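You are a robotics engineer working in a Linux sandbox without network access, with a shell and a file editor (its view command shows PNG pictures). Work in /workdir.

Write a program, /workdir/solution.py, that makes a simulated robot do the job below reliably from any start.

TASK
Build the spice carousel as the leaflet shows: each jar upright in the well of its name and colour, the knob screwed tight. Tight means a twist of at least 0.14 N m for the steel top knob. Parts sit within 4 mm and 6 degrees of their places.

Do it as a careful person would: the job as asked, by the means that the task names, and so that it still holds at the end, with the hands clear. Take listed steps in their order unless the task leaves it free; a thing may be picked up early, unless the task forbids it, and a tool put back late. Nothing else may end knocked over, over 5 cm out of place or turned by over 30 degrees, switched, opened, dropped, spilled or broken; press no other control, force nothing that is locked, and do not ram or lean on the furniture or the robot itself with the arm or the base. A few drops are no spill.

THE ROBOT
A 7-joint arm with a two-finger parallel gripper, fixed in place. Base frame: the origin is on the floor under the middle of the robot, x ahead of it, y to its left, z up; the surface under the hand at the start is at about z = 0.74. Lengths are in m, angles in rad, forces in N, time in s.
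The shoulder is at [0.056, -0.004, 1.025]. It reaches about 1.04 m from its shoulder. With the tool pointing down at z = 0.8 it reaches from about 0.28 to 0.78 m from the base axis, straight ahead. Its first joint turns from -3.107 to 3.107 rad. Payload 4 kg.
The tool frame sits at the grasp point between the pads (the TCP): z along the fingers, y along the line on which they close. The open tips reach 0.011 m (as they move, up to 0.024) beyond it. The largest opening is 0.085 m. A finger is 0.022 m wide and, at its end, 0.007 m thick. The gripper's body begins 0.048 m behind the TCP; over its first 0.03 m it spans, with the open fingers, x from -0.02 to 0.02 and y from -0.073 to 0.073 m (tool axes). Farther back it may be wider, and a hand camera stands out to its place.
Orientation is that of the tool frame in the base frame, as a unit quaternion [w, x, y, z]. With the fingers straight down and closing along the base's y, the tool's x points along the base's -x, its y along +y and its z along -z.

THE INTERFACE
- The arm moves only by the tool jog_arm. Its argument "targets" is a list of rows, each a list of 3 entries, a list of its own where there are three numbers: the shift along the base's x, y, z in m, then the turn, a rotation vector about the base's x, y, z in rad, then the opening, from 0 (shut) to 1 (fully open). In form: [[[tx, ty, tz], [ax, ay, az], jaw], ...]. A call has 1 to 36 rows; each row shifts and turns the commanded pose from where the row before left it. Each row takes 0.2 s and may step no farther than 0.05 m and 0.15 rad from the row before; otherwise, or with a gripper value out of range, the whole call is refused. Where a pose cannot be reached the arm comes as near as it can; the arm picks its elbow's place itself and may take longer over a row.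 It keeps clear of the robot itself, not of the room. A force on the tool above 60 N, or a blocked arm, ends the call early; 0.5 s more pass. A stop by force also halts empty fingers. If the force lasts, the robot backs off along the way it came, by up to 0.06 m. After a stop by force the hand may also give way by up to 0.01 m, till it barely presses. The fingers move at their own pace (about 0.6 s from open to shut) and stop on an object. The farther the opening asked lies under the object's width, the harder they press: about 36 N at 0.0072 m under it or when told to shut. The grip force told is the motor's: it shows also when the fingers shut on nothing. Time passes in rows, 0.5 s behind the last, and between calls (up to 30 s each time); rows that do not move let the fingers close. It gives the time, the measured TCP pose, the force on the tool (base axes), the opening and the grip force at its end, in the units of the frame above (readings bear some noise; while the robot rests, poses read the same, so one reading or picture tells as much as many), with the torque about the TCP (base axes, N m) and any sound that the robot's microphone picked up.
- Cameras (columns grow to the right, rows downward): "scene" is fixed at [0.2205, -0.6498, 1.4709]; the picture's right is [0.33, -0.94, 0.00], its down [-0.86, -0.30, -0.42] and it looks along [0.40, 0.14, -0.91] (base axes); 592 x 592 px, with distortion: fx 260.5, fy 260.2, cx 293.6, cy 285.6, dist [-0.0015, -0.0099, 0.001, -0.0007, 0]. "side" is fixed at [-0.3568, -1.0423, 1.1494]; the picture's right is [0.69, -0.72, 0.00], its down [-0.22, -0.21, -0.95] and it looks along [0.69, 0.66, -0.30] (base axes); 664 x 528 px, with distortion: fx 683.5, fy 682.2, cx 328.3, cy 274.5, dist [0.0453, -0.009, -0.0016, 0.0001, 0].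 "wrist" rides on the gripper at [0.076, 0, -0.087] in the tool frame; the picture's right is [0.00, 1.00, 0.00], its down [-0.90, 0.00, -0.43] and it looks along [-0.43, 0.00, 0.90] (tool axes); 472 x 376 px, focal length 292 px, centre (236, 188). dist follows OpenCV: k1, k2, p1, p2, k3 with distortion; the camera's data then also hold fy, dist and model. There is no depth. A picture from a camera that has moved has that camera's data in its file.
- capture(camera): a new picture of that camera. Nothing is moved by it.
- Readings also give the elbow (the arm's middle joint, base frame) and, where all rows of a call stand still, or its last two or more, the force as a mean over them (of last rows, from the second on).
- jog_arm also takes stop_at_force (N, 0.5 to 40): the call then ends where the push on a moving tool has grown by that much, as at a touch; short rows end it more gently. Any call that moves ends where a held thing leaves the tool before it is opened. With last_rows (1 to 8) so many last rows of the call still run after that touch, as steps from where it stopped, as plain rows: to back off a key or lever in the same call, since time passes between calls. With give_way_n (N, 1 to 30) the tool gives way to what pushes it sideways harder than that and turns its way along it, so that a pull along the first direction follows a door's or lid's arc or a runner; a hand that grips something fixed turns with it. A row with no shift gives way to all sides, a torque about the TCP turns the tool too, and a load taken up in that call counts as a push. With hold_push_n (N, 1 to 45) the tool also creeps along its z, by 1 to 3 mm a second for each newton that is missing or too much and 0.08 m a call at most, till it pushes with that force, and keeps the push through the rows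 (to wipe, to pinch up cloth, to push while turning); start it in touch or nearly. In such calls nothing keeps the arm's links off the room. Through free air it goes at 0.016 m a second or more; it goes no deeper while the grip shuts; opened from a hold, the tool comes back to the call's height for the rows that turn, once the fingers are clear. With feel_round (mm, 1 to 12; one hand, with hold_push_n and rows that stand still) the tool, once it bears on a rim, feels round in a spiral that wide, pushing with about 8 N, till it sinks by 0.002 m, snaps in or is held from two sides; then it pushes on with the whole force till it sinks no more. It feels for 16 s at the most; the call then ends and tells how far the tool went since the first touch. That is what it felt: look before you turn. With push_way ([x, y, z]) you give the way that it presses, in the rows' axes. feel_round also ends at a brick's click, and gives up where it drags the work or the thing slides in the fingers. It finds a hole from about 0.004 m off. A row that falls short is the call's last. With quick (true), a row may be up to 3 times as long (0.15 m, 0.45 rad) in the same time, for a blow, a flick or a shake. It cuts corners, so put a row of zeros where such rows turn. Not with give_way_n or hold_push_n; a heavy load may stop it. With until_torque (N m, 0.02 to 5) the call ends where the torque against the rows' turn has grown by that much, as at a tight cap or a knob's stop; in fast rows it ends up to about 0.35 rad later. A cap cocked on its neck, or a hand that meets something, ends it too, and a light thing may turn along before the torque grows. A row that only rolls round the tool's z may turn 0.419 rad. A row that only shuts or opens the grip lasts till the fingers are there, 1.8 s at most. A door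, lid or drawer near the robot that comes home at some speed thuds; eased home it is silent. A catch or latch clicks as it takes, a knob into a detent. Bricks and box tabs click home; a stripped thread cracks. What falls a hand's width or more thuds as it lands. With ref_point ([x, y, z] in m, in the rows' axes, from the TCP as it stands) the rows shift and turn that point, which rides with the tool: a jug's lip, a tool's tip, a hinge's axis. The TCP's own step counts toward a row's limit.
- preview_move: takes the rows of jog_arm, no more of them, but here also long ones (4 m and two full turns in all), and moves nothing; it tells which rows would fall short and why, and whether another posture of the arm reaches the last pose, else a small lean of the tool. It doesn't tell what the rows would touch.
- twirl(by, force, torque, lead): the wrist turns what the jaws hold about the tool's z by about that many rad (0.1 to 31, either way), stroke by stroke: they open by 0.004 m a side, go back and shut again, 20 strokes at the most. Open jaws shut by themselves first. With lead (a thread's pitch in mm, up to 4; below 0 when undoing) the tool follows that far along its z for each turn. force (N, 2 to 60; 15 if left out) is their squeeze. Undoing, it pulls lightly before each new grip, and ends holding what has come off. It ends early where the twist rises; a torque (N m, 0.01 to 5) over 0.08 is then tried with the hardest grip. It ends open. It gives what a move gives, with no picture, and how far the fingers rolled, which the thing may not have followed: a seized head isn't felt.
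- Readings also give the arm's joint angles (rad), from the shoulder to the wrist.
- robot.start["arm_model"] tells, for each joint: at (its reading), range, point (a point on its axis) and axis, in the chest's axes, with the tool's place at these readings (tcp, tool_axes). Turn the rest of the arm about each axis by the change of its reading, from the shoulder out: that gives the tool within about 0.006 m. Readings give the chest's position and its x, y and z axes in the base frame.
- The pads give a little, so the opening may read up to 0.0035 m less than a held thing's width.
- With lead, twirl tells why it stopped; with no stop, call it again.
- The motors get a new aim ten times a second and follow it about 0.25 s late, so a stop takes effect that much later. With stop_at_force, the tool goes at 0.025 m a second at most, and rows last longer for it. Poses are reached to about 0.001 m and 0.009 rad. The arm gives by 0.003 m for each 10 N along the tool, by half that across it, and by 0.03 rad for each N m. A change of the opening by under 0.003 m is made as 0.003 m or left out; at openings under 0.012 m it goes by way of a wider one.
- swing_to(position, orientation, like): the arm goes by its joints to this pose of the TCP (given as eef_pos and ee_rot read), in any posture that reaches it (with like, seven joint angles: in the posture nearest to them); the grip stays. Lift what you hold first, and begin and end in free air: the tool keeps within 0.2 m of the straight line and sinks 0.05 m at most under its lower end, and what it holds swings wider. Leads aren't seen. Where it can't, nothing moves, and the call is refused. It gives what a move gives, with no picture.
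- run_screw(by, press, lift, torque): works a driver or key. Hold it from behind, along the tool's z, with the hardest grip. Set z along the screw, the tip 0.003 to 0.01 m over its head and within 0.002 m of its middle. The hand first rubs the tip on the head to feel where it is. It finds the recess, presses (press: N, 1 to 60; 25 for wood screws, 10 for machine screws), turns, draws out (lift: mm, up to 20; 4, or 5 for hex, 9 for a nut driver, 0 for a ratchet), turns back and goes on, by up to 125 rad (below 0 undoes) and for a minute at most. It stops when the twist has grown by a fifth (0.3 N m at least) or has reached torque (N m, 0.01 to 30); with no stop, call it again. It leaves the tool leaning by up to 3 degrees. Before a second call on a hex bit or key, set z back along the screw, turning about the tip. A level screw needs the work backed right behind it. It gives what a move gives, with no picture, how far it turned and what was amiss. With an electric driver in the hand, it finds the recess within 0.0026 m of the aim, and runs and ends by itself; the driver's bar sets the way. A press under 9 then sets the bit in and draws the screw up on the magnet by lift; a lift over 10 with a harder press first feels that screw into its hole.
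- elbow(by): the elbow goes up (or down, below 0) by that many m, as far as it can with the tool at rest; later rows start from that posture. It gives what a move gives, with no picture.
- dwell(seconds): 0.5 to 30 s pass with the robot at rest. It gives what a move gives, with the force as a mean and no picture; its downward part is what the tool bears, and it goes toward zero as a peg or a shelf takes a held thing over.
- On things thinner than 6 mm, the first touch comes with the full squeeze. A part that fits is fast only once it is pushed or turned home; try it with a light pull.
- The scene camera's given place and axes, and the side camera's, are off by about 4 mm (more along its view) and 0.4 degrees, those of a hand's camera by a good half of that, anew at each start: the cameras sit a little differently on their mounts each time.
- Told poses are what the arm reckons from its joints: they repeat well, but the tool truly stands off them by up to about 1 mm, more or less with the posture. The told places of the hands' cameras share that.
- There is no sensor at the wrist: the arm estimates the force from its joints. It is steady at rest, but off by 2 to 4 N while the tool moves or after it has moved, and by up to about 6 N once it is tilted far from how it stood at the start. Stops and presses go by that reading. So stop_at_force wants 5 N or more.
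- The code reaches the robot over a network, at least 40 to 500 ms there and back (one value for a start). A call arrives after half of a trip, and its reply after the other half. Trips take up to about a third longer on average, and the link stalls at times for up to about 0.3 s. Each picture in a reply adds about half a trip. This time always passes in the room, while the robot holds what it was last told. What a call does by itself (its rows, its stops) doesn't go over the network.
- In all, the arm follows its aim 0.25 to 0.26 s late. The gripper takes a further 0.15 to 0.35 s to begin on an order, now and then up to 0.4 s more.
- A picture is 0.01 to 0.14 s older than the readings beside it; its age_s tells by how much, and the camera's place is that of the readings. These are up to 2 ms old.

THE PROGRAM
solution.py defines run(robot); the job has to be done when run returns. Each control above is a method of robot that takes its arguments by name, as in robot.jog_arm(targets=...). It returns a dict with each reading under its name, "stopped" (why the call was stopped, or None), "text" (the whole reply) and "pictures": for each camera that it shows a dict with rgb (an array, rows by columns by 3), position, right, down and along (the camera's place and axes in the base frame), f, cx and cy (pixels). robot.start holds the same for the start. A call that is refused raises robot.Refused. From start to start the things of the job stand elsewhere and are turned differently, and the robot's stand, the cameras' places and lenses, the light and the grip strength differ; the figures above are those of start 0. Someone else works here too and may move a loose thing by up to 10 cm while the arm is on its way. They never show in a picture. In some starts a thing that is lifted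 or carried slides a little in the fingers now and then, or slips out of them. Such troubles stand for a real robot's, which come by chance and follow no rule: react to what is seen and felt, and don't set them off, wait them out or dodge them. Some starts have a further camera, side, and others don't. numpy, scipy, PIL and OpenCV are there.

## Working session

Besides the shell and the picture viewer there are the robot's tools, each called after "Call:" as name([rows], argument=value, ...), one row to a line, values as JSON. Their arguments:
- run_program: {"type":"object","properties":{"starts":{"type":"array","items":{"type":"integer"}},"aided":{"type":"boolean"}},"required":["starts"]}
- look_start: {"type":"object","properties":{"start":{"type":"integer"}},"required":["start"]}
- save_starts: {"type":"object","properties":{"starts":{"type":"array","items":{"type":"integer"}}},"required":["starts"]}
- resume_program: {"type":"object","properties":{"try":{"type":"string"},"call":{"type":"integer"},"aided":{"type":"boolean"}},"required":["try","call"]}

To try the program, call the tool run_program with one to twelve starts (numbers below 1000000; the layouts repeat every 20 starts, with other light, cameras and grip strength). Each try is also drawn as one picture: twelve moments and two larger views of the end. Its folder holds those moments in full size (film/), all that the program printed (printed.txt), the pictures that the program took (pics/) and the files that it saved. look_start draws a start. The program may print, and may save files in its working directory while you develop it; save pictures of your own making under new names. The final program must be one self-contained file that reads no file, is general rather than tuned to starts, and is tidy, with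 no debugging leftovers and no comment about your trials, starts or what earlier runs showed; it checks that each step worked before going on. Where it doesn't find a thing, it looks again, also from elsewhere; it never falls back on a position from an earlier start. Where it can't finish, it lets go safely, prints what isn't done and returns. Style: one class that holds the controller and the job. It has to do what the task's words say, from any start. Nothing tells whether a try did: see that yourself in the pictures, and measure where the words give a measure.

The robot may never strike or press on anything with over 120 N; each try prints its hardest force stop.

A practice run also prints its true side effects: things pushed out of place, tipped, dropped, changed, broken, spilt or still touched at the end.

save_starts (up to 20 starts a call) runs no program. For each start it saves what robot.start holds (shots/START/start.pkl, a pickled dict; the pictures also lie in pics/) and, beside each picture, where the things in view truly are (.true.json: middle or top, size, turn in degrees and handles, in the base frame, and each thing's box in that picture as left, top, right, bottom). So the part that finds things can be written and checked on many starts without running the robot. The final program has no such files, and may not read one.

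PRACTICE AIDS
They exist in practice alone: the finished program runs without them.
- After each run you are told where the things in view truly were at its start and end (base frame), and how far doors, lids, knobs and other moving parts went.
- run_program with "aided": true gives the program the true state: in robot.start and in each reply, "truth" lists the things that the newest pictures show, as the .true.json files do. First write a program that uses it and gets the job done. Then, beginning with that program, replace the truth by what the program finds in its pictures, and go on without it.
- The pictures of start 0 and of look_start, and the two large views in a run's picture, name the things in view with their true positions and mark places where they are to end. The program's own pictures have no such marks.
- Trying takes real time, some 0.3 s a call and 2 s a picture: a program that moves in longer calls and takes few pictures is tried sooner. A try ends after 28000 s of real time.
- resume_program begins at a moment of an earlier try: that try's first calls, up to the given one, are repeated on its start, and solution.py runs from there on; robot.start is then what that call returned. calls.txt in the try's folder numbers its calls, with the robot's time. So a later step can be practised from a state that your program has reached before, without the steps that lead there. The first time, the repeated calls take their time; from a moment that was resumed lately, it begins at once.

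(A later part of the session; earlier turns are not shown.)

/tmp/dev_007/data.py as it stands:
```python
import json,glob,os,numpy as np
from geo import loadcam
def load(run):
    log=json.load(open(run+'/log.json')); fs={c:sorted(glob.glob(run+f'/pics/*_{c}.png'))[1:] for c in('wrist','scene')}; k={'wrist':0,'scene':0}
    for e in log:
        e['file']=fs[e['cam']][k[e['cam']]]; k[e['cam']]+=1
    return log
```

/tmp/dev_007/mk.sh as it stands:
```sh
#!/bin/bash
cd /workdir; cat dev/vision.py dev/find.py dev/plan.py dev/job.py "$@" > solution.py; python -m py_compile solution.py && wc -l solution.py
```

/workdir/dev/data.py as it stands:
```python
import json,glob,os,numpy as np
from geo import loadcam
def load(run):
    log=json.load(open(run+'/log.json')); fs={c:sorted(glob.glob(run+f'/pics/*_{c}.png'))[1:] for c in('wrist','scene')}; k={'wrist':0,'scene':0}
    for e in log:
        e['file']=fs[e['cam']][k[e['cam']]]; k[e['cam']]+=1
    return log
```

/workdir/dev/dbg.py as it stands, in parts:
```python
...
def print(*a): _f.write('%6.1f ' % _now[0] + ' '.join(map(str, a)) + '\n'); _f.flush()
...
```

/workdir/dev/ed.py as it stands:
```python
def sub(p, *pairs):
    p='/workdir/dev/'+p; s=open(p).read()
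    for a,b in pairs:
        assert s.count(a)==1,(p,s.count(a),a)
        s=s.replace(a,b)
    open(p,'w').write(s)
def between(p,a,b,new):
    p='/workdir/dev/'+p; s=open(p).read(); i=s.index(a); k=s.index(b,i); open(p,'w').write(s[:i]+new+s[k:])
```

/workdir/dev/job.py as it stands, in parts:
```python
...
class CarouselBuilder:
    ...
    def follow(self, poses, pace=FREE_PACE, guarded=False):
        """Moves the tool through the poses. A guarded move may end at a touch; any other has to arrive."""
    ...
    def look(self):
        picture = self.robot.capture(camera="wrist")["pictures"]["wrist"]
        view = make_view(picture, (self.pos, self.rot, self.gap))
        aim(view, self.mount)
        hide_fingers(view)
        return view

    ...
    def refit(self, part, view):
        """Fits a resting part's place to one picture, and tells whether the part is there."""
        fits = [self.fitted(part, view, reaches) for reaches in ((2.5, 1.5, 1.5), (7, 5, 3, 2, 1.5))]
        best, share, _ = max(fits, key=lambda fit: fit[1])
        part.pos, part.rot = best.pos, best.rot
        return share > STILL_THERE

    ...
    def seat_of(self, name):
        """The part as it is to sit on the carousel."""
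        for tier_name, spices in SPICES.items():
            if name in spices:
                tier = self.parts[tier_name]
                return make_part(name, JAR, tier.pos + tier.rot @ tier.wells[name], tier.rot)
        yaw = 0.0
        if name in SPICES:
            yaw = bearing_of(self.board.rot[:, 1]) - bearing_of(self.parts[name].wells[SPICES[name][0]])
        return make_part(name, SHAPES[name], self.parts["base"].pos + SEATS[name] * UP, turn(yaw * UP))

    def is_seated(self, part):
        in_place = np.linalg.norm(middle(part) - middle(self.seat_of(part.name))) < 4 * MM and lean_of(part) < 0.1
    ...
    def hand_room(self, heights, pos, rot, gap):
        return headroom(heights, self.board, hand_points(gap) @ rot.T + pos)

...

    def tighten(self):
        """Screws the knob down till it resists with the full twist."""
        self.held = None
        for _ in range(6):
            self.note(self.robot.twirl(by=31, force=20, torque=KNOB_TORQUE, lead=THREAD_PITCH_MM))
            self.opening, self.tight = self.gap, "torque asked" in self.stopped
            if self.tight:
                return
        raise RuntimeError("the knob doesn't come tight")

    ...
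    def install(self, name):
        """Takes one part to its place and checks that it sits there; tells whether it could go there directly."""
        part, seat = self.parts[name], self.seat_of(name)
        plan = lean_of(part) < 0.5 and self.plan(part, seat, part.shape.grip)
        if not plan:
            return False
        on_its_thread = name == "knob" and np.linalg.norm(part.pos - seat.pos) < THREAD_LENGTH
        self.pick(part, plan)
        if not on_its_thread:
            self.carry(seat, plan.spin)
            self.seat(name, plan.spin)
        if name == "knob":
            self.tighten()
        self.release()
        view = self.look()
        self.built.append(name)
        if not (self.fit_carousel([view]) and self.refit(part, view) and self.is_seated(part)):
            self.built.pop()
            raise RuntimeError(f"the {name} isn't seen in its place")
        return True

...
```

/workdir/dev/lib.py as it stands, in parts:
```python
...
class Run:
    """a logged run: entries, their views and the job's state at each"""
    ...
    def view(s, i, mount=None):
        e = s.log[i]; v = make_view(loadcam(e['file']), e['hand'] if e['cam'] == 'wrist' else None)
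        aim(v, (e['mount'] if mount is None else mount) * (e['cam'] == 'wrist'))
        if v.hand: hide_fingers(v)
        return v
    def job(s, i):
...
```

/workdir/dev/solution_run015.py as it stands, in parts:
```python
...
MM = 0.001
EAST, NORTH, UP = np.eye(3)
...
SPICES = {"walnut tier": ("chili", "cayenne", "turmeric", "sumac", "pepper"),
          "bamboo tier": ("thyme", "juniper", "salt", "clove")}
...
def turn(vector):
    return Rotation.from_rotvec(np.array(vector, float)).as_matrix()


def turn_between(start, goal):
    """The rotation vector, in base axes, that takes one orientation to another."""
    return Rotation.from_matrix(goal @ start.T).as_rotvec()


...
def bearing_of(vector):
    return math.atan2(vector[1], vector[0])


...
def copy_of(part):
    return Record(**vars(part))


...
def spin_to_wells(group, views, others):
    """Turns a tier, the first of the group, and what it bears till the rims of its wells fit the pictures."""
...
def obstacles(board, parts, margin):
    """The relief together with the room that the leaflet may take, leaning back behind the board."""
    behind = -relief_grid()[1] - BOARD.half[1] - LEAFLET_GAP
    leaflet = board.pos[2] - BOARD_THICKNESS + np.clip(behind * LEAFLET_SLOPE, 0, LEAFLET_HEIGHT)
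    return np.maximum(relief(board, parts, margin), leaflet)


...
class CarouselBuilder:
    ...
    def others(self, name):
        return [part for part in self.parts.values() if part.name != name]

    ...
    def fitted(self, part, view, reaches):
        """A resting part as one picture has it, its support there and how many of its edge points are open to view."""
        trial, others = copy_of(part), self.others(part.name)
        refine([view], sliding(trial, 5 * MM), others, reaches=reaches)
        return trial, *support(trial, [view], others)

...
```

Call:
run_program(starts=[110,111,112,113,114,115,116,117,118,119,120,121])

```text
start 110: the program ran to its end; ended at 852 s after 350 calls; force stops 0; side effects: none; picture: runs/015_start110/film.png
truly, at the start (base frame, m): carousel base middle [0.452, -0.434, 0.829], turned -134.0 degrees; steel bearing middle [0.428, -0.258, 0.756], turned -134.0 degrees; chili jar middle [0.727, -0.25, 0.781], turned -148.0 degrees; cayenne jar middle [0.605, -0.132, 0.781], turned -125.0 degrees; turmeric jar middle [0.716, -0.139, 0.781], turned -114.0 degrees; sumac jar middle [0.655, -0.08, 0.781], turned -140.0 degrees; pepper jar middle [0.666, -0.191, 0.781], turned -131.0 degrees; walnut tier middle [0.582, -0.299, 0.768], turned -134.0 degrees; thyme jar middle [0.216, -0.657, 0.781], turned -148.0 degrees; juniper jar middle [0.105, -0.65, 0.781], turned -125.0 degrees; salt jar middle [0.166, -0.709, 0.781], turned -114.0 degrees; clove jar middle [0.155, -0.598, 0.781], turned -140.0 degrees; bamboo tier middle [0.321, -0.57, 0.768], turned -134.0 degrees; black spacer middle [0.296, -0.402, 0.778], turned -134.0 degrees; steel top knob middle [0.236, -0.456, 0.776], turned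 -134.0 degrees
truly, at the end (base frame, m): carousel base middle [0.452, -0.434, 0.829], turned -134.0 degrees; steel bearing middle [0.451, -0.435, 0.77], turned -133.0 degrees; chili jar middle [0.408, -0.394, 0.808], turned -145.0 degrees; cayenne jar middle [0.4, -0.463, 0.808], turned -121.0 degrees; turmeric jar middle [0.464, -0.494, 0.808], turned -120.0 degrees; sumac jar middle [0.511, -0.441, 0.808], turned -136.0 degrees; pepper jar middle [0.476, -0.38, 0.808], turned -138.0 degrees; walnut tier middle [0.452, -0.434, 0.791], turned -133.0 degrees; thyme jar middle [0.407, -0.394, 0.892], turned -149.0 degrees; juniper jar middle [0.412, -0.479, 0.892], turned -127.0 degrees; salt jar middle [0.498, -0.473, 0.892], turned -113.0 degrees; clove jar middle [0.491, -0.389, 0.892], turned -140.0 degrees; bamboo tier middle [0.452, -0.434, 0.875], turned -131.0 degrees; black spacer middle [0.451, -0.435, 0.833], turned -134.0 degrees; steel top knob middle [0.452, -0.434, 0.917], turned -129.0 degrees
The carousel is built and the knob is tight.

start 111: the program ran to its end; ended at 892 s after 401 calls; force stops 0; side effects: none; picture: runs/015_start111/film.png
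truly, at the start (base frame, m): carousel base middle [0.434, -0.444, 0.829], turned -135.0 degrees; steel bearing middle [0.412, -0.267, 0.756], turned -135.0 degrees; chili jar middle [0.712, -0.263, 0.781], turned -149.0 degrees; cayenne jar middle [0.591, -0.144, 0.781], turned -126.0 degrees; turmeric jar middle [0.702, -0.152, 0.781], turned -115.0 degrees; sumac jar middle [0.642, -0.093, 0.781], turned -141.0 degrees; pepper jar middle [0.652, -0.204, 0.781], turned -132.0 degrees; walnut tier middle [0.567, -0.311, 0.768], turned -135.0 degrees; thyme jar middle [0.195, -0.663, 0.781], turned -149.0 degrees; juniper jar middle [0.084, -0.654, 0.781], turned -126.0 degrees; salt jar middle [0.144, -0.714, 0.781], turned -115.0 degrees; clove jar middle [0.135, -0.603, 0.781], turned -141.0 degrees; bamboo tier middle [0.302, -0.577, 0.768], turned -135.0 degrees; black spacer middle [0.278, -0.409, 0.778], turned -135.0 degrees; steel top knob middle [0.218, -0.462, 0.776], turned -135.0 degrees; wide grey board middle [0.406, -0.416, 0.746], turned -135.0 degrees
truly, at the end (base frame, m): carousel base middle [0.381, -0.384, 0.829], turned -135.0 degrees; steel bearing middle [0.381, -0.384, 0.77], turned -135.0 degrees; chili jar middle [0.338, -0.342, 0.808], turned -145.0 degrees; cayenne jar middle [0.329, -0.413, 0.808], turned -124.0 degrees; turmeric jar middle [0.392, -0.443, 0.808], turned -112.0 degrees; sumac jar middle [0.441, -0.393, 0.808], turned -131.0 degrees; pepper jar middle [0.407, -0.33, 0.808], turned -130.0 degrees; walnut tier middle [0.381, -0.384, 0.791], turned -134.0 degrees; thyme jar middle [0.338, -0.343, 0.892], turned -143.0 degrees; juniper jar middle [0.341, -0.428, 0.892], turned -121.0 degrees; salt jar middle [0.426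, -0.425, 0.892], turned -118.0 degrees; clove jar middle [0.422, -0.339, 0.892], turned -133.0 degrees; bamboo tier middle [0.381, -0.384, 0.875], turned -133.0 degrees; black spacer middle [0.382, -0.384, 0.833], turned -134.0 degrees; steel top knob middle [0.381, -0.384, 0.916], turned -134.0 degrees
Setback: the base has been moved
Setback: the chili slipped out of the fingers
The carousel is built and the knob is tight.

start 112: the program ran to its end; ended at 992 s after 381 calls; force stops 0; side effects: none; picture: runs/015_start112/film.png
truly, at the start (base frame, m): carousel base middle [0.445, -0.454, 0.829], turned -132.0 degrees; steel bearing middle [0.415, -0.278, 0.756], turned -132.0 degrees; chili jar middle [0.714, -0.261, 0.781], turned -146.0 degrees; cayenne jar middle [0.588, -0.147, 0.781], turned -123.0 degrees; turmeric jar middle [0.7, -0.151, 0.781], turned -112.0 degrees; sumac jar middle [0.637, -0.093, 0.781], turned -138.0 degrees; pepper jar middle [0.651, -0.204, 0.781], turned -129.0 degrees; walnut tier middle [0.571, -0.315, 0.768], turned -132.0 degrees; thyme jar middle [0.216, -0.684, 0.781], turned -146.0 degrees; juniper jar middle [0.104, -0.68, 0.781], turned -123.0 degrees; salt jar middle [0.167, -0.737, 0.781], turned -112.0 degrees; clove jar middle [0.153, -0.627, 0.781], turned -138.0 degrees; bamboo tier middle [0.318, -0.593, 0.768], turned -132.0 degrees; black spacer middle [0.287, -0.426, 0.778], turned -132.0 degrees; steel top knob middle [0.23, -0.482, 0.776], turned -132.0 degrees; wide grey board middle [0.415, -0.427, 0.746], turned -132.0 degrees
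truly, at the end (base frame, m): carousel base middle [0.445, -0.454, 0.829], turned -132.0 degrees; steel bearing middle [0.444, -0.455, 0.77], turned -132.0 degrees; chili jar middle [0.401, -0.415, 0.808], turned -144.0 degrees; cayenne jar middle [0.393, -0.485, 0.808], turned -119.0 degrees; turmeric jar middle [0.458, -0.513, 0.808], turned -106.0 degrees; sumac jar middle [0.505, -0.461, 0.808], turned -145.0 degrees; pepper jar middle [0.469, -0.4, 0.808], turned -135.0 degrees; walnut tier middle [0.445, -0.454, 0.791], turned -132.0 degrees; thyme jar middle [0.407, -0.408, 0.892], turned -147.0 degrees; juniper jar middle [0.401, -0.492, 0.892], turned -129.0 degrees; salt jar middle [0.485, -0.499, 0.892], turned -111.0 degrees; clove jar middle [0.49, -0.414, 0.892], turned -141.0 degrees; bamboo tier middle [0.445, -0.454, 0.875], turned -139.0 degrees; black spacer middle [0.445, -0.454, 0.833], turned -135.0 degrees; steel top knob middle [0.445, -0.454, 0.917], turned -127.0 degrees
Setback: the turmeric has been moved
The carousel is built and the knob is tight.

start 113: the program ran to its end; ended at 847 s after 375 calls; force stops 0; side effects: none; picture: runs/015_start113/film.png
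truly, at the start (base frame, m): carousel base middle [0.448, -0.45, 0.829], turned -133.0 degrees; steel bearing middle [0.42, -0.274, 0.756], turned -133.0 degrees; chili jar middle [0.72, -0.261, 0.781], turned -147.0 degrees; cayenne jar middle [0.596, -0.145, 0.781], turned -124.0 degrees; turmeric jar middle [0.707, -0.15, 0.781], turned -113.0 degrees; sumac jar middle [0.645, -0.092, 0.781], turned -139.0 degrees; pepper jar middle [0.658, -0.203, 0.781], turned -130.0 degrees; walnut tier middle [0.576, -0.312, 0.768], turned -133.0 degrees; thyme jar middle [0.215, -0.676, 0.781], turned -147.0 degrees; juniper jar middle [0.104, -0.671, 0.781], turned -124.0 degrees; salt jar middle [0.166, -0.729, 0.781], turned -113.0 degrees; clove jar middle [0.153, -0.618, 0.781], turned -139.0 degrees; bamboo tier middle [0.319, -0.587, 0.768], turned -133.0 degrees; black spacer middle [0.291, -0.42, 0.778], turned -133.0 degrees; steel top knob middle [0.233, -0.475, 0.776], turned -133.0 degrees; wide grey board middle [0.418, -0.422, 0.746], turned -133.0 degrees
truly, at the end (base frame, m): carousel base middle [0.448, -0.45, 0.829], turned -133.0 degrees; steel bearing middle [0.448, -0.45, 0.77], turned -131.0 degrees; chili jar middle [0.405, -0.409, 0.808], turned -144.0 degrees; cayenne jar middle [0.395, -0.479, 0.808], turned -120.0 degrees; turmeric jar middle [0.461, -0.509, 0.808], turned -110.0 degrees; sumac jar middle [0.508, -0.456, 0.808], turned -135.0 degrees; pepper jar middle [0.473, -0.394, 0.808], turned -136.0 degrees; walnut tier middle [0.448, -0.45, 0.791], turned -133.0 degrees; thyme jar middle [0.404, -0.41, 0.892], turned -143.0 degrees; juniper jar middle [0.408, -0.494, 0.892], turned -128.0 degrees; salt jar middle [0.493, -0.488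, 0.892], turned -117.0 degrees; clove jar middle [0.487, -0.404, 0.892], turned -139.0 degrees; bamboo tier middle [0.448, -0.449, 0.875], turned -132.0 degrees; black spacer middle [0.448, -0.45, 0.833], turned -133.0 degrees; steel top knob middle [0.448, -0.45, 0.917], turned -128.0 degrees
Setback: the salt slipped out of the fingers
The carousel is built and the knob is tight.

start 114: the program ran to its end; ended at 821 s after 349 calls; force stops 0; side effects: none; picture: runs/015_start114/film.png
truly, at the start (base frame, m): carousel base middle [0.443, -0.451, 0.829], turned -135.0 degrees; steel bearing middle [0.422, -0.274, 0.756], turned -135.0 degrees; chili jar middle [0.722, -0.273, 0.781], turned -149.0 degrees; cayenne jar middle [0.603, -0.152, 0.781], turned -126.0 degrees; turmeric jar middle [0.714, -0.162, 0.781], turned -115.0 degrees; sumac jar middle [0.654, -0.101, 0.781], turned -141.0 degrees; pepper jar middle [0.663, -0.212, 0.781], turned -132.0 degrees; walnut tier middle [0.576, -0.319, 0.768], turned -135.0 degrees; thyme jar middle [0.201, -0.668, 0.781], turned -149.0 degrees; juniper jar middle [0.091, -0.658, 0.781], turned -126.0 degrees; salt jar middle [0.15, -0.718, 0.781], turned -115.0 degrees; clove jar middle [0.142, -0.607, 0.781], turned -141.0 degrees; bamboo tier middle [0.309, -0.583, 0.768], turned -135.0 degrees; black spacer middle [0.287, -0.415, 0.778], turned -135.0 degrees; steel top knob middle [0.227, -0.467, 0.776], turned -135.0 degrees; wide grey board middle [0.414, -0.422, 0.746], turned -135.0 degrees
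truly, at the end (base frame, m): carousel base middle [0.443, -0.451, 0.829], turned -135.0 degrees; steel bearing middle [0.442, -0.451, 0.77], turned -136.0 degrees; chili jar middle [0.402, -0.406, 0.808], turned -149.0 degrees; cayenne jar middle [0.389, -0.476, 0.808], turned -127.0 degrees; turmeric jar middle [0.451, -0.511, 0.808], turned -116.0 degrees; sumac jar middle [0.502, -0.462, 0.808], turned -142.0 degrees; pepper jar middle [0.471, -0.399, 0.808], turned -132.0 degrees; walnut tier middle [0.443, -0.451, 0.791], turned -137.0 degrees; thyme jar middle [0.402, -0.408, 0.892], turned -145.0 degrees; juniper jar middle [0.401, -0.492, 0.892], turned -123.0 degrees; salt jar middle [0.486, -0.493, 0.892], turned -111.0 degrees; clove jar middle [0.487, -0.408, 0.892], turned -136.0 degrees; bamboo tier middle [0.443, -0.451, 0.875], turned -136.0 degrees; black spacer middle [0.443, -0.451, 0.833], turned -135.0 degrees; steel top knob middle [0.443, -0.451, 0.917], turned -130.0 degrees
The carousel is built and the knob is tight.

start 115: the program ran to its end; ended at 828 s after 347 calls; force stops 0; side effects: none; picture: runs/015_start115/film.png
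truly, at the start (base frame, m): carousel base middle [0.442, -0.435, 0.829], turned -136.0 degrees; steel bearing middle [0.422, -0.259, 0.756], turned -136.0 degrees; chili jar middle [0.722, -0.259, 0.781], turned -150.0 degrees; cayenne jar middle [0.603, -0.137, 0.781], turned -127.0 degrees; turmeric jar middle [0.714, -0.148, 0.781], turned -116.0 degrees; sumac jar middle [0.655, -0.087, 0.781], turned -142.0 degrees; pepper jar middle [0.663, -0.198, 0.781], turned -133.0 degrees; walnut tier middle [0.576, -0.304, 0.768], turned -136.0 degrees; thyme jar middle [0.2, -0.652, 0.781], turned -150.0 degrees; juniper jar middle [0.089, -0.641, 0.781], turned -127.0 degrees; salt jar middle [0.148, -0.702, 0.781], turned -116.0 degrees; clove jar middle [0.14, -0.591, 0.781], turned -142.0 degrees; bamboo tier middle [0.307, -0.567, 0.768], turned -136.0 degrees; black spacer middle [0.287, -0.399, 0.778], turned -136.0 degrees; steel top knob middle [0.226, -0.451, 0.776], turned -136.0 degrees; wide grey board middle [0.414, -0.407, 0.746], turned -136.0 degrees
truly, at the end (base frame, m): carousel base middle [0.442, -0.436, 0.829], turned -136.0 degrees; steel bearing middle [0.442, -0.436, 0.77], turned -135.0 degrees; chili jar middle [0.401, -0.393, 0.808], turned -149.0 degrees; cayenne jar middle [0.389, -0.462, 0.808], turned -127.0 degrees; turmeric jar middle [0.451, -0.495, 0.808], turned -115.0 degrees; sumac jar middle [0.501, -0.446, 0.808], turned -142.0 degrees; pepper jar middle [0.47, -0.383, 0.808], turned -132.0 degrees; walnut tier middle [0.442, -0.436, 0.791], turned -136.0 degrees; thyme jar middle [0.4, -0.394, 0.892], turned -143.0 degrees; juniper jar middle [0.4, -0.479, 0.892], turned -122.0 degrees; salt jar middle [0.485,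 -0.478, 0.892], turned -110.0 degrees; clove jar middle [0.484, -0.393, 0.892], turned -135.0 degrees; bamboo tier middle [0.442, -0.435, 0.875], turned -135.0 degrees; black spacer middle [0.442, -0.436, 0.833], turned -135.0 degrees; steel top knob middle [0.442, -0.436, 0.917], turned -131.0 degrees
The carousel is built and the knob is tight.

start 116: the program ran to its end; ended at 896 s after 347 calls; force stops 0; side effects: none; picture: runs/015_start116/film.png
truly, at the start (base frame, m): carousel base middle [0.441, -0.447, 0.829], turned -134.0 degrees; steel bearing middle [0.418, -0.271, 0.756], turned -134.0 degrees; chili jar middle [0.718, -0.265, 0.781], turned -148.0 degrees; cayenne jar middle [0.596, -0.146, 0.781], turned -125.0 degrees; turmeric jar middle [0.708, -0.154, 0.781], turned -114.0 degrees; sumac jar middle [0.647, -0.095, 0.781], turned -140.0 degrees; pepper jar middle [0.657, -0.205, 0.781], turned -131.0 degrees; walnut tier middle [0.573, -0.313, 0.768], turned -134.0 degrees; thyme jar middle [0.204, -0.668, 0.781], turned -148.0 degrees; juniper jar middle [0.093, -0.66, 0.781], turned -125.0 degrees; salt jar middle [0.153, -0.72, 0.781], turned -114.0 degrees; clove jar middle [0.143, -0.609, 0.781], turned -140.0 degrees; bamboo tier middle [0.31, -0.582, 0.768], turned -134.0 degrees; black spacer middle [0.285, -0.414, 0.778], turned -134.0 degrees; steel top knob middle [0.226, -0.467, 0.776], turned -134.0 degrees; wide grey board middle [0.413, -0.419, 0.746], turned -134.0 degrees
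truly, at the end (base frame, m): carousel base middle [0.441, -0.447, 0.829], turned -134.0 degrees; steel bearing middle [0.441, -0.447, 0.77], turned -135.0 degrees; chili jar middle [0.399, -0.405, 0.808], turned -148.0 degrees; cayenne jar middle [0.388, -0.475, 0.808], turned -124.0 degrees; turmeric jar middle [0.452, -0.507, 0.808], turned -113.0 degrees; sumac jar middle [0.502, -0.457, 0.808], turned -139.0 degrees; pepper jar middle [0.469, -0.394, 0.808], turned -129.0 degrees; walnut tier middle [0.442, -0.448, 0.791], turned -135.0 degrees; thyme jar middle [0.397, -0.408, 0.892], turned -149.0 degrees; juniper jar middle [0.402, -0.491, 0.892], turned -128.0 degrees; salt jar middle [0.487, -0.486, 0.892], turned -116.0 degrees; clove jar middle [0.481, -0.401, 0.892], turned -141.0 degrees; bamboo tier middle [0.442, -0.447, 0.875], turned -132.0 degrees; black spacer middle [0.442, -0.447, 0.833], turned -135.0 degrees; steel top knob middle [0.441, -0.447, 0.917], turned -129.0 degrees
The carousel is built and the knob is tight.

start 117: the program ran to its end; ended at 1002 s after 405 calls; force stops 0; side effects: none; picture: runs/015_start117/film.png
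truly, at the start (base frame, m): carousel base middle [0.421, -0.449, 0.829], turned -135.0 degrees; steel bearing middle [0.401, -0.273, 0.756], turned -135.0 degrees; chili jar middle [0.701, -0.271, 0.781], turned -149.0 degrees; cayenne jar middle [0.581, -0.15, 0.781], turned -126.0 degrees; turmeric jar middle [0.692, -0.16, 0.781], turned -115.0 degrees; sumac jar middle [0.632, -0.1, 0.781], turned -141.0 degrees; pepper jar middle [0.641, -0.211, 0.781], turned -132.0 degrees; walnut tier middle [0.555, -0.317, 0.768], turned -135.0 degrees; thyme jar middle [0.18, -0.667, 0.781], turned -149.0 degrees; juniper jar middle [0.069, -0.657, 0.781], turned -126.0 degrees; salt jar middle [0.129, -0.717, 0.781], turned -115.0 degrees; clove jar middle [0.12, -0.606, 0.781], turned -141.0 degrees; bamboo tier middle [0.287, -0.582, 0.768], turned -135.0 degrees; black spacer middle [0.266, -0.413, 0.778], turned -135.0 degrees; steel top knob middle [0.205, -0.466, 0.776], turned -135.0 degrees; wide grey board middle [0.393, -0.421, 0.746], turned -135.0 degrees
truly, at the end (base frame, m): carousel base middle [0.421, -0.45, 0.829], turned -135.0 degrees; steel bearing middle [0.421, -0.45, 0.77], turned -135.0 degrees; chili jar middle [0.38, -0.406, 0.808], turned -149.0 degrees; cayenne jar middle [0.368, -0.476, 0.808], turned -123.0 degrees; turmeric jar middle [0.43, -0.509, 0.808], turned -114.0 degrees; sumac jar middle [0.481, -0.459, 0.808], turned -141.0 degrees; pepper jar middle [0.449, -0.396, 0.808], turned -131.0 degrees; walnut tier middle [0.421, -0.45, 0.791], turned -136.0 degrees; thyme jar middle [0.385, -0.403, 0.892], turned -150.0 degrees; juniper jar middle [0.376, -0.487, 0.892], turned -128.0 degrees; salt jar middle [0.459, -0.497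, 0.892], turned -117.0 degrees; clove jar middle [0.469, -0.411, 0.892], turned -140.0 degrees; bamboo tier middle [0.421, -0.449, 0.875], turned -141.0 degrees; black spacer middle [0.421, -0.45, 0.833], turned -135.0 degrees; steel top knob middle [0.421, -0.45, 0.917], turned -132.0 degrees
Setback: the cayenne slipped out of the fingers
Setback: the bamboo tier slipped out of the fingers
The carousel is built and the knob is tight.

start 118: the program ran to its end; ended at 899 s after 348 calls; force stops 0; side effects: none; picture: runs/015_start118/film.png
truly, at the start (base frame, m): carousel base middle [0.458, -0.441, 0.829], turned -136.0 degrees; steel bearing middle [0.44, -0.264, 0.756], turned -136.0 degrees; chili jar middle [0.74, -0.267, 0.781], turned -150.0 degrees; cayenne jar middle [0.622, -0.145, 0.781], turned -127.0 degrees; turmeric jar middle [0.733, -0.156, 0.781], turned -116.0 degrees; sumac jar middle [0.674, -0.095, 0.781], turned -142.0 degrees; pepper jar middle [0.681, -0.206, 0.781], turned -133.0 degrees; walnut tier middle [0.594, -0.311, 0.768], turned -136.0 degrees; thyme jar middle [0.215, -0.656, 0.781], turned -150.0 degrees; juniper jar middle [0.104, -0.644, 0.781], turned -127.0 degrees; salt jar middle [0.163, -0.706, 0.781], turned -116.0 degrees; clove jar middle [0.156, -0.594, 0.781], turned -142.0 degrees; bamboo tier middle [0.323, -0.572, 0.768], turned -136.0 degrees; black spacer middle [0.303, -0.403, 0.778], turned -136.0 degrees; steel top knob middle [0.242, -0.455, 0.776], turned -136.0 degrees; wide grey board middle [0.431, -0.413, 0.746], turned -136.0 degrees
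truly, at the end (base frame, m): carousel base middle [0.458, -0.441, 0.829], turned -136.0 degrees; steel bearing middle [0.458, -0.441, 0.77], turned -135.0 degrees; chili jar middle [0.416, -0.4, 0.808], turned -152.0 degrees; cayenne jar middle [0.405, -0.468, 0.808], turned -127.0 degrees; turmeric jar middle [0.467, -0.501, 0.808], turned -115.0 degrees; sumac jar middle [0.517, -0.452, 0.808], turned -141.0 degrees; pepper jar middle [0.486, -0.389, 0.808], turned -133.0 degrees; walnut tier middle [0.458, -0.442, 0.791], turned -135.0 degrees; thyme jar middle [0.417, -0.399, 0.892], turned -146.0 degrees; juniper jar middle [0.416, -0.483, 0.892], turned -123.0 degrees; salt jar middle [0.5, -0.484, 0.892], turned -111.0 degrees; clove jar middle [0.501, -0.4, 0.892], turned -138.0 degrees; bamboo tier middle [0.458, -0.441, 0.875], turned -136.0 degrees; black spacer middle [0.458, -0.441, 0.833], turned -136.0 degrees; steel top knob middle [0.458, -0.441, 0.917], turned -130.0 degrees
The carousel is built and the knob is tight.

start 119: the program ran to its end; ended at 883 s after 369 calls; force stops 0; side effects: none; picture: runs/015_start119/film.png
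truly, at the start (base frame, m): carousel base middle [0.469, -0.438, 0.829], turned -135.0 degrees; steel bearing middle [0.446, -0.261, 0.756], turned -135.0 degrees; chili jar middle [0.746, -0.256, 0.781], turned -149.0 degrees; cayenne jar middle [0.625, -0.137, 0.781], turned -126.0 degrees; turmeric jar middle [0.736, -0.145, 0.781], turned -115.0 degrees; sumac jar middle [0.675, -0.086, 0.781], turned -141.0 degrees; pepper jar middle [0.685, -0.197, 0.781], turned -132.0 degrees; walnut tier middle [0.601, -0.304, 0.768], turned -135.0 degrees; thyme jar middle [0.23, -0.658, 0.781], turned -149.0 degrees; juniper jar middle [0.119, -0.65, 0.781], turned -126.0 degrees; salt jar middle [0.18, -0.709, 0.781], turned -115.0 degrees; clove jar middle [0.17, -0.599, 0.781], turned -141.0 degrees; bamboo tier middle [0.337, -0.572, 0.768], turned -135.0 degrees; black spacer middle [0.313, -0.404, 0.778], turned -135.0 degrees; steel top knob middle [0.253, -0.457, 0.776], turned -135.0 degrees; wide grey board middle [0.44, -0.41, 0.746], turned -135.0 degrees
truly, at the end (base frame, m): carousel base middle [0.469, -0.438, 0.829], turned -135.0 degrees; steel bearing middle [0.469, -0.438, 0.77], turned -129.0 degrees; chili jar middle [0.431, -0.391, 0.808], turned -153.0 degrees; cayenne jar middle [0.413, -0.46, 0.808], turned -144.0 degrees; turmeric jar middle [0.472, -0.499, 0.808], turned -120.0 degrees; sumac jar middle [0.526, -0.454, 0.808], turned -146.0 degrees; pepper jar middle [0.5, -0.387, 0.808], turned -125.0 degrees; walnut tier middle [0.469, -0.438, 0.791], turned -141.0 degrees; thyme jar middle [0.424, -0.4, 0.892], turned -144.0 degrees; juniper jar middle [0.431, -0.483, 0.892], turned -126.0 degrees; salt jar middle [0.515, -0.475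, 0.892], turned -114.0 degrees; clove jar middle [0.507, -0.391, 0.892], turned -139.0 degrees; bamboo tier middle [0.469, -0.438, 0.875], turned -130.0 degrees; black spacer middle [0.469, -0.439, 0.833], turned -134.0 degrees; steel top knob middle [0.469, -0.438, 0.916], turned -133.0 degrees
Setback: the cayenne has been moved
The carousel is built and the knob is tight.

start 120: the program ran to its end; ended at 959 s after 349 calls; force stops 0; side effects: none; picture: runs/015_start120/film.png
truly, at the start (base frame, m): carousel base middle [0.436, -0.461, 0.829], turned -135.0 degrees; steel bearing middle [0.415, -0.284, 0.756], turned -135.0 degrees; chili jar middle [0.715, -0.281, 0.781], turned -149.0 degrees; cayenne jar middle [0.595, -0.161, 0.781], turned -126.0 degrees; turmeric jar middle [0.706, -0.17, 0.781], turned -115.0 degrees; sumac jar middle [0.646, -0.11, 0.781], turned -141.0 degrees; pepper jar middle [0.655, -0.221, 0.781], turned -132.0 degrees; walnut tier middle [0.569, -0.328, 0.768], turned -135.0 degrees; thyme jar middle [0.196, -0.679, 0.781], turned -149.0 degrees; juniper jar middle [0.085, -0.67, 0.781], turned -126.0 degrees; salt jar middle [0.145, -0.73, 0.781], turned -115.0 degrees; clove jar middle [0.136, -0.619, 0.781], turned -141.0 degrees; bamboo tier middle [0.303, -0.594, 0.768], turned -135.0 degrees; black spacer middle [0.281, -0.425, 0.778], turned -135.0 degrees; steel top knob middle [0.221, -0.478, 0.776], turned -135.0 degrees
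truly, at the end (base frame, m): carousel base middle [0.436, -0.461, 0.829], turned -135.0 degrees; steel bearing middle [0.436, -0.461, 0.77], turned -135.0 degrees; chili jar middle [0.395, -0.418, 0.808], turned -149.0 degrees; cayenne jar middle [0.382, -0.488, 0.808], turned -125.0 degrees; turmeric jar middle [0.446, -0.521, 0.808], turned -115.0 degrees; sumac jar middle [0.495, -0.472, 0.808], turned -141.0 degrees; pepper jar middle [0.464, -0.407, 0.808], turned -130.0 degrees; walnut tier middle [0.436, -0.461, 0.791], turned -135.0 degrees; thyme jar middle [0.395, -0.418, 0.892], turned -145.0 degrees; juniper jar middle [0.393, -0.502, 0.892], turned -122.0 degrees; salt jar middle [0.478, -0.503, 0.892], turned -110.0 degrees; clove jar middle [0.48, -0.418, 0.892], turned -145.0 degrees; bamboo tier middle [0.436, -0.461, 0.875], turned -135.0 degrees; black spacer middle [0.436, -0.461, 0.833], turned -135.0 degrees; steel top knob middle [0.436, -0.461, 0.916], turned -132.0 degrees
The carousel is built and the knob is tight.

start 121: the program ran to its end; ended at 797 s after 349 calls; force stops 0; side effects: none; picture: runs/015_start121/film.png
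truly, at the start (base frame, m): carousel base middle [0.451, -0.451, 0.829], turned -135.0 degrees; steel bearing middle [0.431, -0.274, 0.756], turned -135.0 degrees; chili jar middle [0.73, -0.272, 0.781], turned -149.0 degrees; cayenne jar middle [0.611, -0.151, 0.781], turned -126.0 degrees; turmeric jar middle [0.722, -0.161, 0.781], turned -115.0 degrees; sumac jar middle [0.662, -0.101, 0.781], turned -141.0 degrees; pepper jar middle [0.67, -0.212, 0.781], turned -132.0 degrees; walnut tier middle [0.585, -0.318, 0.768], turned -135.0 degrees; thyme jar middle [0.211, -0.669, 0.781], turned -149.0 degrees; juniper jar middle [0.1, -0.659, 0.781], turned -126.0 degrees; salt jar middle [0.16, -0.719, 0.781], turned -115.0 degrees; clove jar middle [0.151, -0.608, 0.781], turned -141.0 degrees; bamboo tier middle [0.318, -0.583, 0.768], turned -135.0 degrees; black spacer middle [0.296, -0.415, 0.778], turned -135.0 degrees; steel top knob middle [0.236, -0.468, 0.776], turned -135.0 degrees; wide grey board middle [0.423, -0.422, 0.746], turned -135.0 degrees
truly, at the end (base frame, m): carousel base middle [0.451, -0.451, 0.829], turned -135.0 degrees; steel bearing middle [0.451, -0.451, 0.77], turned -134.0 degrees; chili jar middle [0.41, -0.408, 0.808], turned -149.0 degrees; cayenne jar middle [0.398, -0.478, 0.808], turned -126.0 degrees; turmeric jar middle [0.461, -0.51, 0.808], turned -114.0 degrees; sumac jar middle [0.511, -0.46, 0.808], turned -141.0 degrees; pepper jar middle [0.48, -0.398, 0.808], turned -131.0 degrees; walnut tier middle [0.452, -0.451, 0.791], turned -135.0 degrees; thyme jar middle [0.407, -0.411, 0.892], turned -150.0 degrees; juniper jar middle [0.413, -0.496, 0.892], turned -128.0 degrees; salt jar middle [0.498, -0.49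, 0.892], turned -117.0 degrees; clove jar middle [0.491, -0.406, 0.892], turned -141.0 degrees; bamboo tier middle [0.451, -0.451, 0.875], turned -131.0 degrees; black spacer middle [0.451, -0.45, 0.833], turned -135.0 degrees; steel top knob middle [0.451, -0.451, 0.916], turned -133.0 degrees
The carousel is built and the knob is tight.
```

View /workdir/runs/015_start112/film.png

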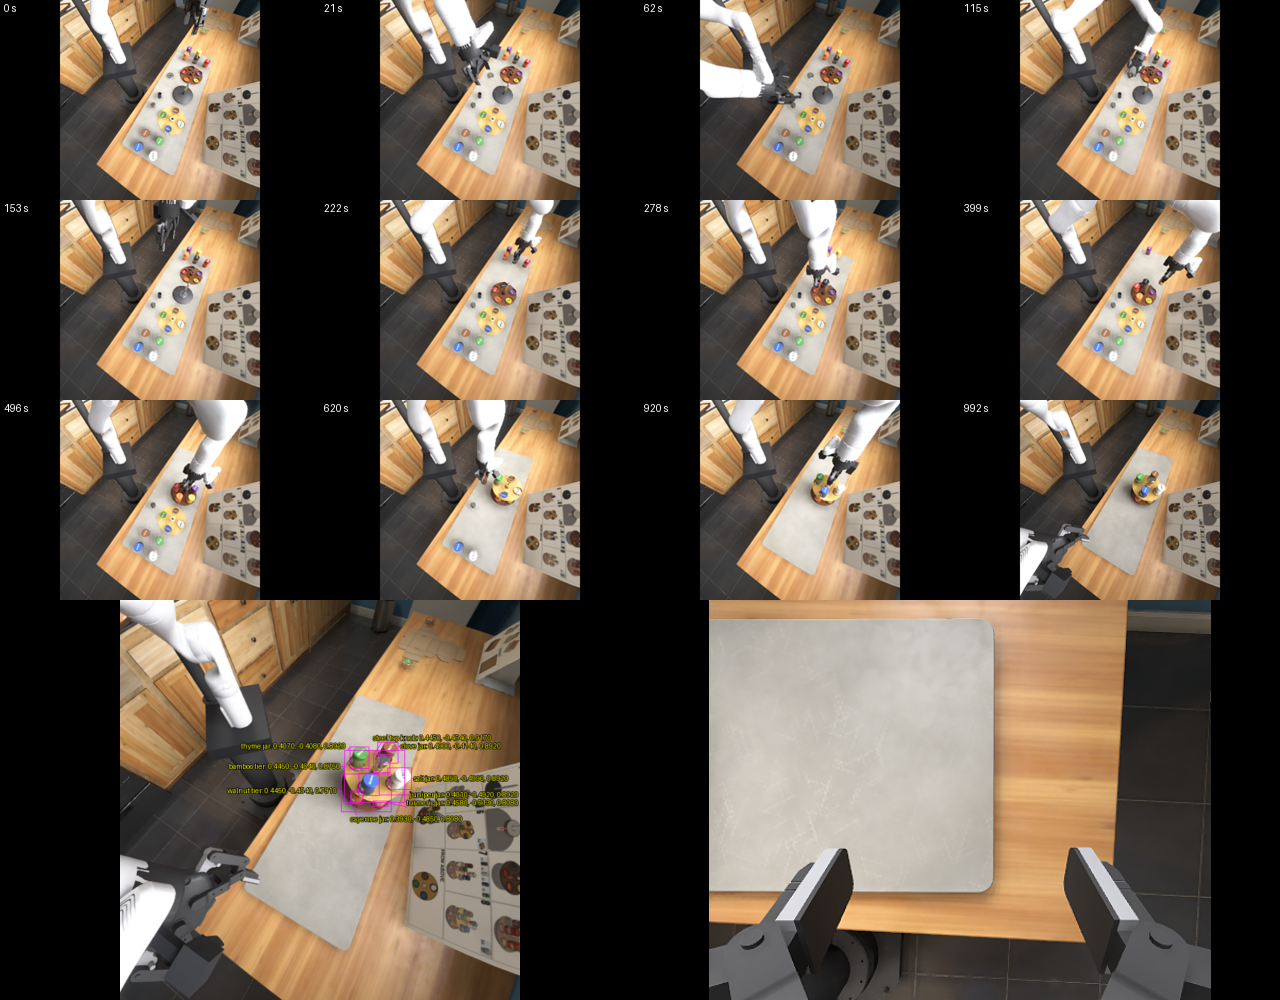

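```bash
cd /workdir; cat > /tmp/x.py <<'EOF'
import pickle,glob,numpy as np
for d in sorted(glob.glob('/workdir/runs/00[89]_*')+glob.glob('/workdir/runs/014_*')):
    L=pickle.load(open(d+'/log.pkl','rb')); out=[]
    for tier in ('walnut tier','bamboo tier'):
        seq={}
        for e in L:
            if tier in e['built'] and tier in e['truth']:
                seq[len(e['built'])]=int((e['truth'][tier]['yaw']-e['truth']['carousel base']['yaw']+180)%360-180)
        out.append(' '.join('%2d'%v for v in seq.values()))
    print(d[-11:],' | '.join(out))
EOF
python3 /tmp/x.py
```

```text
008_start24 -1 -1  0  0  0  0  0  0  0  0  0  0  0 |  4  3  3  4  4  4
008_start25 -1  0  1  1  1  1  1  1  1  1  1  1  1 |  0 -1 -1 -1 -1 -1
008_start26 -1 -1  0  0  0  0  0  0  0  0  0  0  0 |  4  3  3  3  3  3
008_start28 -1 -1  0  0  0  0  0  0  0  0  0  1  1 |  3  3  2  3  4  4
008_start29 -1  0  1  1  1  1  1  1  1  1  1  0  0 |  2  1  0  0  1  1
008_start30  0  0  0  0  0  0  0  0  0  0  0  0  0 |  4  2  1  2  2  2
008_start31 -1  0  0  0  0  0  0  0  0  0  0  0  0 |  1  1  0  1  1  1
008_start32 -1 -1 -1 -2 -2 -2 -2 -2 -2 -2 -2 -2 -2 | -4 -4 -3 -3 -3 -3
009_start41 -1 -1  0  0  0  0  0  0  0  0  0  0  0 |  0  0  0  0  0  0
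009_start42 -7 -7 -7 -7 -7 -7 -7 -7 -7 -7 -7 -7 -7 |  5  4  4  4  4  4
009_start44  0  0  0  1  0  0  0  0  0  0  0  0  0 |  3  1  1  2  2  2
009_start45 -2 -1  0  0 -1 -1 -1 -1 -1 -1 -1 -1 -1 |  2  1  1  1  1  1
009_start47 -1 -1  0  0  0  0  0  0  0  0  0  0  0 |  1  0  0  0  0  0
009_start48 -2 -1 -1 -1 -1 -1 -1 -1 -1 -1 -1  0  0 |  0 -1 -1  0  1  1
009_start49 -1 -1  0  0  0  0  0  0  0 | -1 -1
009_start51  0  1  1  1  1  1  1  1  1  1  1  0  0 |  5  4  4  4  3  3
009_start53  0  0  1  1  1  1  1  1  1  1  1  1  1 |  5  4  3  2  2  2
009_start55  0  1  1  1  1  1  1  1  1  1  1  1  1 |  5  4  3  5  5  5
009_start57 -1 -1 -1  0 -1  0  0  0  0  0  0 -1 -1 |  0 -1 -1  1  1  1
009_start58  0  1  1  1  1  1  1  1  1  1  1  1  1 |  4  3  2  2  2  2
014_start62  | 
014_start64  0  1  1  1  1  1  1  1  1  1  1  1  1 |  4  2  2  3  3  3
014_start67 -1  0  0  0  0  0  0  0  0  0  0  0  0 |  4  3  3  4  4  4
014_start71 -2 -2 -1 -1 -1 -1 -1 -1 -1 -1 -1 |  0  0 -1 -1
014_start72 -1 -1 -1 -1 -1 -1 -1 -1 | -4
014_start73 -1 -1  0  0  0  0 -1 -1 -1 -1 -1 -1 -1 |  0 -2 -3 -2 -2 -2
```

```bash
cd /workdir; cat > /tmp/x.py <<'EOF'
import pickle,glob,numpy as np,math
for d in sorted(glob.glob('/workdir/runs/00[89]_*')+glob.glob('/workdir/runs/014_*')):
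    L=pickle.load(open(d+'/log.pkl','rb')); out=[]
    for tier,first in (('walnut tier','chili'),('bamboo tier','thyme')):
        s=[]; n=0
        for e in L:
            if tier in e['parts'] and tier in e['truth'] and n<2:
                p,r,w=e['parts'][tier]
                if not w: continue
                v=r@w[first]; bel=math.degrees(math.atan2(v[1],v[0]))+90; t=e['truth'][tier]['yaw']
                dd=(t-bel+180)%360-180
                if e['held']==tier: s.append('h%.0f'%dd)
                elif tier in e['built']: s.append('b%.0f'%dd); n+=1
                elif 'install' in e['where'] and s and s[-1][0]=='h': s.append('r%.0f'%dd)
                elif 'pick' in e['where']: s=['p%.0f'%dd]
        out.append(' '.join(s[-9:]))
    print(d[-11:],' | '.join(out))
EOF
python3 /tmp/x.py
```

```text
008_start24 p0 h0 h0 h0 r0 b0 b0 | p0 h4 h4 h4 r4 b-0 b-0
008_start25 p0 h0 h0 h0 r0 b0 b0 | p0 h0 h0 h0 r0 b-0 b-0
008_start26 p0 h0 h0 h0 r0 b0 b0 | p0 h0 h0 h4 r4 b0 b0
008_start28 p0 h0 h-1 h-1 r-0 b0 b0 | p1 h0 h0 h3 r3 b-0 b-0
008_start29 p-0 h-0 h-0 h-0 r-0 b0 b0 | p0 h0 h0 h1 r1 b-0 b-0
008_start30 p0 h-0 h-0 h-0 r-0 b0 b0 | p-0 h-0 h-0 h0 r4 b0 b0
008_start31 p-0 h-0 h-0 h-0 r-0 b0 b0 | p-0 h-0 h-0 h-0 r-0 b-0 b-0
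008_start32 p0 h0 h0 h0 r0 b0 b0 | p0 h0 h0 h0 r-3 b-0 b-0
009_start41 p0 h0 h0 h0 r0 b0 b0 | p0 h0 h0 h0 r0 b-0 b-0
009_start42 p0 h-2 h-2 h-2 r-6 b0 b0 | p0 h-0 h-0 h5 r5 b-0 b-0
009_start44 p1 h1 h1 h1 r0 b0 b0 | p0 h0 h0 h0 r3 b1 b1
009_start45 p0 h0 h-0 h-0 r-0 b0 b0 | p0 h0 h0 h0 r2 b0 b0
009_start47 p0 h-0 h-0 h0 r0 b0 b0 | p0 h0 h-0 h0 r1 b0 b0
009_start48 p0 h-1 h-0 h-1 r-1 b-0 b-0 | p1 h0 h0 h0 r0 b-0 b-0
009_start49 p-0 h-0 h-0 h-0 r0 b0 b0 | p0 h-1 h-0 h-0 r-1 b-0 b-0
009_start51 p0 h-0 h-0 h-0 r0 b0 b0 | p-0 h5 h5 h5 r5 b0 b0
009_start53 p-0 h0 h0 h0 r-1 b-0 b-0 | p-0 h4 h4 h4 r4 b-1 b-1
009_start55 p-1 h-0 h-0 h-0 r-1 b-0 b-0 | p-0 h4 h4 h4 r5 b0 b0
009_start57 p0 h0 h0 h1 r1 b0 b0 | p0 h0 h0 h0 r0 b-0 b-0
009_start58 p-0 h0 h0 h0 r-0 b0 b0 | p0 h0 h0 h-0 r3 b-0 b-0
014_start62 p0 | p-0
014_start64 p1 h1 h1 h-0 r1 b0 b0 | p1 h0 h1 h1 r4 b1 b1
014_start67 p1 h1 h-0 h-1 r-1 b-0 b-0 | p-0 h0 h0 h4 r4 b0 b0
014_start71 p1 h1 h0 h-0 r-0 b0 b0 | p-0 h-0 h1 h1 r1 b-0 b-0
014_start72 p0 h0 h0 h0 r0 b0 b0 | p0 h-4 h-4 h-4 r-4 b0 b0
014_start73 p0 h0 h-0 h-0 r0 b0 b0 | p0 h0 h0 h-0 r-0 b0 b0
```

```bash
cd /workdir; cat > /tmp/x.py <<'EOF'
import sys; sys.path.insert(0,'/workdir/dev')
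from lib import *
for d in sorted(glob.glob('/workdir/runs/00[89]_*')):
    R=Run(d); out=[]
    for tier,first in (('walnut tier','chili'),('bamboo tier','thyme')):
        ids=[i for i,e in enumerate(R.log) if e['held']==tier and 'seat' in e['where']]
        if not ids: continue
        i=ids[-1]; j=R.job(i); p=j.parts[tier]; v=R.view(i); t=R.log[i]['truth'][tier]['yaw']
        err=lambda q: round((t-math.degrees(bearing_of(q.rot@q.wells[first]))-90+180)%360-180,1)
        q=copy_of(p); spin_to_wells([q],[v],j.others(tier)); q2,sh,n=j.fitted(q,v,(3,2,1.5)); q3,sh3,_=j.fitted(p,v,(7,5,3,2,1.5))
        out.append(f'{err(p)} -> {err(q)} -> {err(q2)} ({sh:.2f}/{n:.0f}) direct {err(q3)} {sh3:.2f}')
    print(d[-11:],' | '.join(out))
EOF
python3 /tmp/x.py; cat dev/res.py
```

```text
008_start24 0.5 -> -1.6 -> 0.0 (0.64/817) direct 0.5 0.70 | 4.3 -> -0.8 -> -0.5 (0.69/1146) direct 3.4 0.49
008_start25 0.1 -> 0.0 -> 0.2 (0.78/830) direct 0.2 0.78 | 0.2 -> 1.0 -> -0.0 (0.73/1132) direct -0.1 0.73
008_start26 0.2 -> 0.1 -> 0.1 (0.68/795) direct 0.1 0.68 | 4.1 -> -1.0 -> -1.2 (0.46/1079) direct 3.6 0.38
008_start28 -0.7 -> -0.8 -> -0.5 (0.77/801) direct -0.5 0.77 | 3.4 -> 0.2 -> -0.3 (0.75/1096) direct 3.0 0.56
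008_start29 -0.2 -> -0.3 -> -0.1 (0.71/810) direct -0.1 0.71 | 0.8 -> -0.3 -> 0.4 (0.77/1080) direct 0.4 0.77
008_start30 -0.1 -> -0.2 -> -0.1 (0.76/816) direct -0.1 0.75 | 0.2 -> 1.1 -> 0.1 (0.72/1106) direct 0.1 0.72
008_start31 -0.1 -> -0.2 -> -0.3 (0.74/818) direct -0.3 0.74 | -0.3 -> -1.4 -> -0.4 (0.71/1142) direct -0.4 0.71
008_start32 0.3 -> 0.2 -> 0.3 (0.71/820) direct 0.3 0.71 | 0.2 -> 1.1 -> 0.5 (0.71/1101) direct 0.5 0.71
009_start41 0.1 -> 0.0 -> 0.1 (0.76/835) direct 0.1 0.76 | 0.1 -> -1.0 -> -0.2 (0.74/1126) direct -0.2 0.74
009_start42 -2.1 -> -0.2 -> -0.3 (0.75/672) direct -0.3 0.75 | 5.0 -> -0.2 -> -0.1 (0.78/1087) direct 3.5 0.56
009_start44 0.6 -> 0.5 -> 0.7 (0.67/836) direct 0.7 0.67 | 0.4 -> -0.7 -> -0.2 (0.75/1121) direct -0.2 0.75
009_start45 -0.2 -> -0.3 -> -0.1 (0.73/854) direct -0.1 0.73 | 0.2 -> -0.9 -> -0.1 (0.61/1164) direct 0.2 0.62
009_start47 0.2 -> 0.1 -> 0.2 (0.78/815) direct 0.2 0.78 | 0.0 -> -1.1 -> -0.2 (0.77/1120) direct -0.2 0.77
009_start48 -0.6 -> -0.7 -> -0.5 (0.75/819) direct -0.5 0.74 | 0.4 -> -0.7 -> 0.1 (0.76/1132) direct 0.1 0.76
009_start49 -0.2 -> -0.3 -> -0.1 (0.73/787) direct -0.1 0.73 | -0.1 -> 0.8 -> 0.1 (0.78/1059) direct 0.1 0.79
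009_start51 -0.1 -> -0.2 -> -0.2 (0.73/844) direct -0.2 0.73 | 4.9 -> -0.2 -> 0.3 (0.75/1148) direct 3.8 0.54
009_start53 0.1 -> 0.0 -> 0.2 (0.58/818) direct 0.1 0.59 | 3.9 -> -1.2 -> -0.9 (0.55/1094) direct 2.7 0.50
009_start55 -0.5 -> -0.6 -> -0.3 (0.72/816) direct -0.3 0.72 | 4.5 -> 1.3 -> 0.6 (0.65/1120) direct 3.7 0.51
009_start57 0.5 -> 0.4 -> 0.3 (0.71/852) direct 0.4 0.71 | 0.3 -> 1.2 -> 0.6 (0.63/1142) direct 0.1 0.71
009_start58 0.2 -> 0.1 -> 0.1 (0.72/821) direct 0.1 0.72 | -0.0 -> -1.2 -> -0.2 (0.75/1147) direct -0.1 0.76
"""res.py RUN TIME [extra files]: builds a dev solution that carries on from the logged state at that time"""
from lib import *
import subprocess
R=Run(sys.argv[1]); i=R.at(float(sys.argv[2])); e=R.log[i]
st={k:e[k] for k in ('mount','built','board','parts')}
def plain(x):
    if isinstance(x,np.ndarray): return ('A',x.tolist())
    if isinstance(x,dict): return {k:plain(v) for k,v in x.items()}
    if isinstance(x,(list,tuple)): return [plain(v) for v in x]
    return x
open('/workdir/dev/_state.py','w').write(f'''
def _un(x):
    if isinstance(x, tuple): return np.array(x[1])
    if isinstance(x, dict): return {{k: _un(v) for k, v in x.items()}}
    return [_un(v) for v in x] if isinstance(x, list) else x
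_S = _un({plain(st)!r})
_init = CarouselBuilder.__init__
def _init2(j, robot):
    _init(j, robot); j.mount = _S['mount']; j.built = _S['built']; j.board = make_part('board', BOARD, *_S['board']); j.opening = j.gap
    j.last_seen = dict.fromkeys(SHAPES, np.array({eval(sys.argv[3])!r})) if {eval(sys.argv[3])!r} else {{}}
    for n, (p, r, w) in _S['parts'].items():
        j.parts[n] = make_part(n, SHAPES[n], p, r)
        if w: j.parts[n].wells = w
CarouselBuilder.__init__ = _init2
''')
subprocess.run(['dev/mk.sh','dev/dbg.py','dev/_state.py']+sys.argv[4:]); print('call',e['call'],e['time'],e['where'],e['held'],[n for n in SHAPES if n not in e['parts']])
```

```bash
cd /workdir/dev; python3 - <<'EOF'
from ed import *
sub('job.py',('''    def tighten(self):
''','''    def square_up(self):
        """Turns a seated tier, which may have rolled between the pads, till its first spice faces the front."""
        tier, view = copy_of(self.held.part), self.look()
        hub, others = tier.pos, self.others(tier.name)
        spin_to_wells([tier], [view], others)
        if self.refit(tier, view):
            self.held.axes = self.rot.T @ tier.rot
            spin = turn(turn_between(tier.rot, self.seat_of(tier.name).rot)[2] * UP)
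            pose = hub + spin @ (self.pos - hub), spin @ self.rot
            if self.hand_room(obstacles(self.board, others, 2 * MM), *pose, self.gap) > 0:
                self.follow([pose], guarded=True)

    def tighten(self):
'''),('''        if name == "knob":
            self.tighten()
''','''        if name in SPICES:
            self.square_up()
        if name == "knob":
            self.tighten()
'''))
EOF
cd /workdir; dev/mk.sh dev/dbg.py
```

```text
1629 solution.py
```

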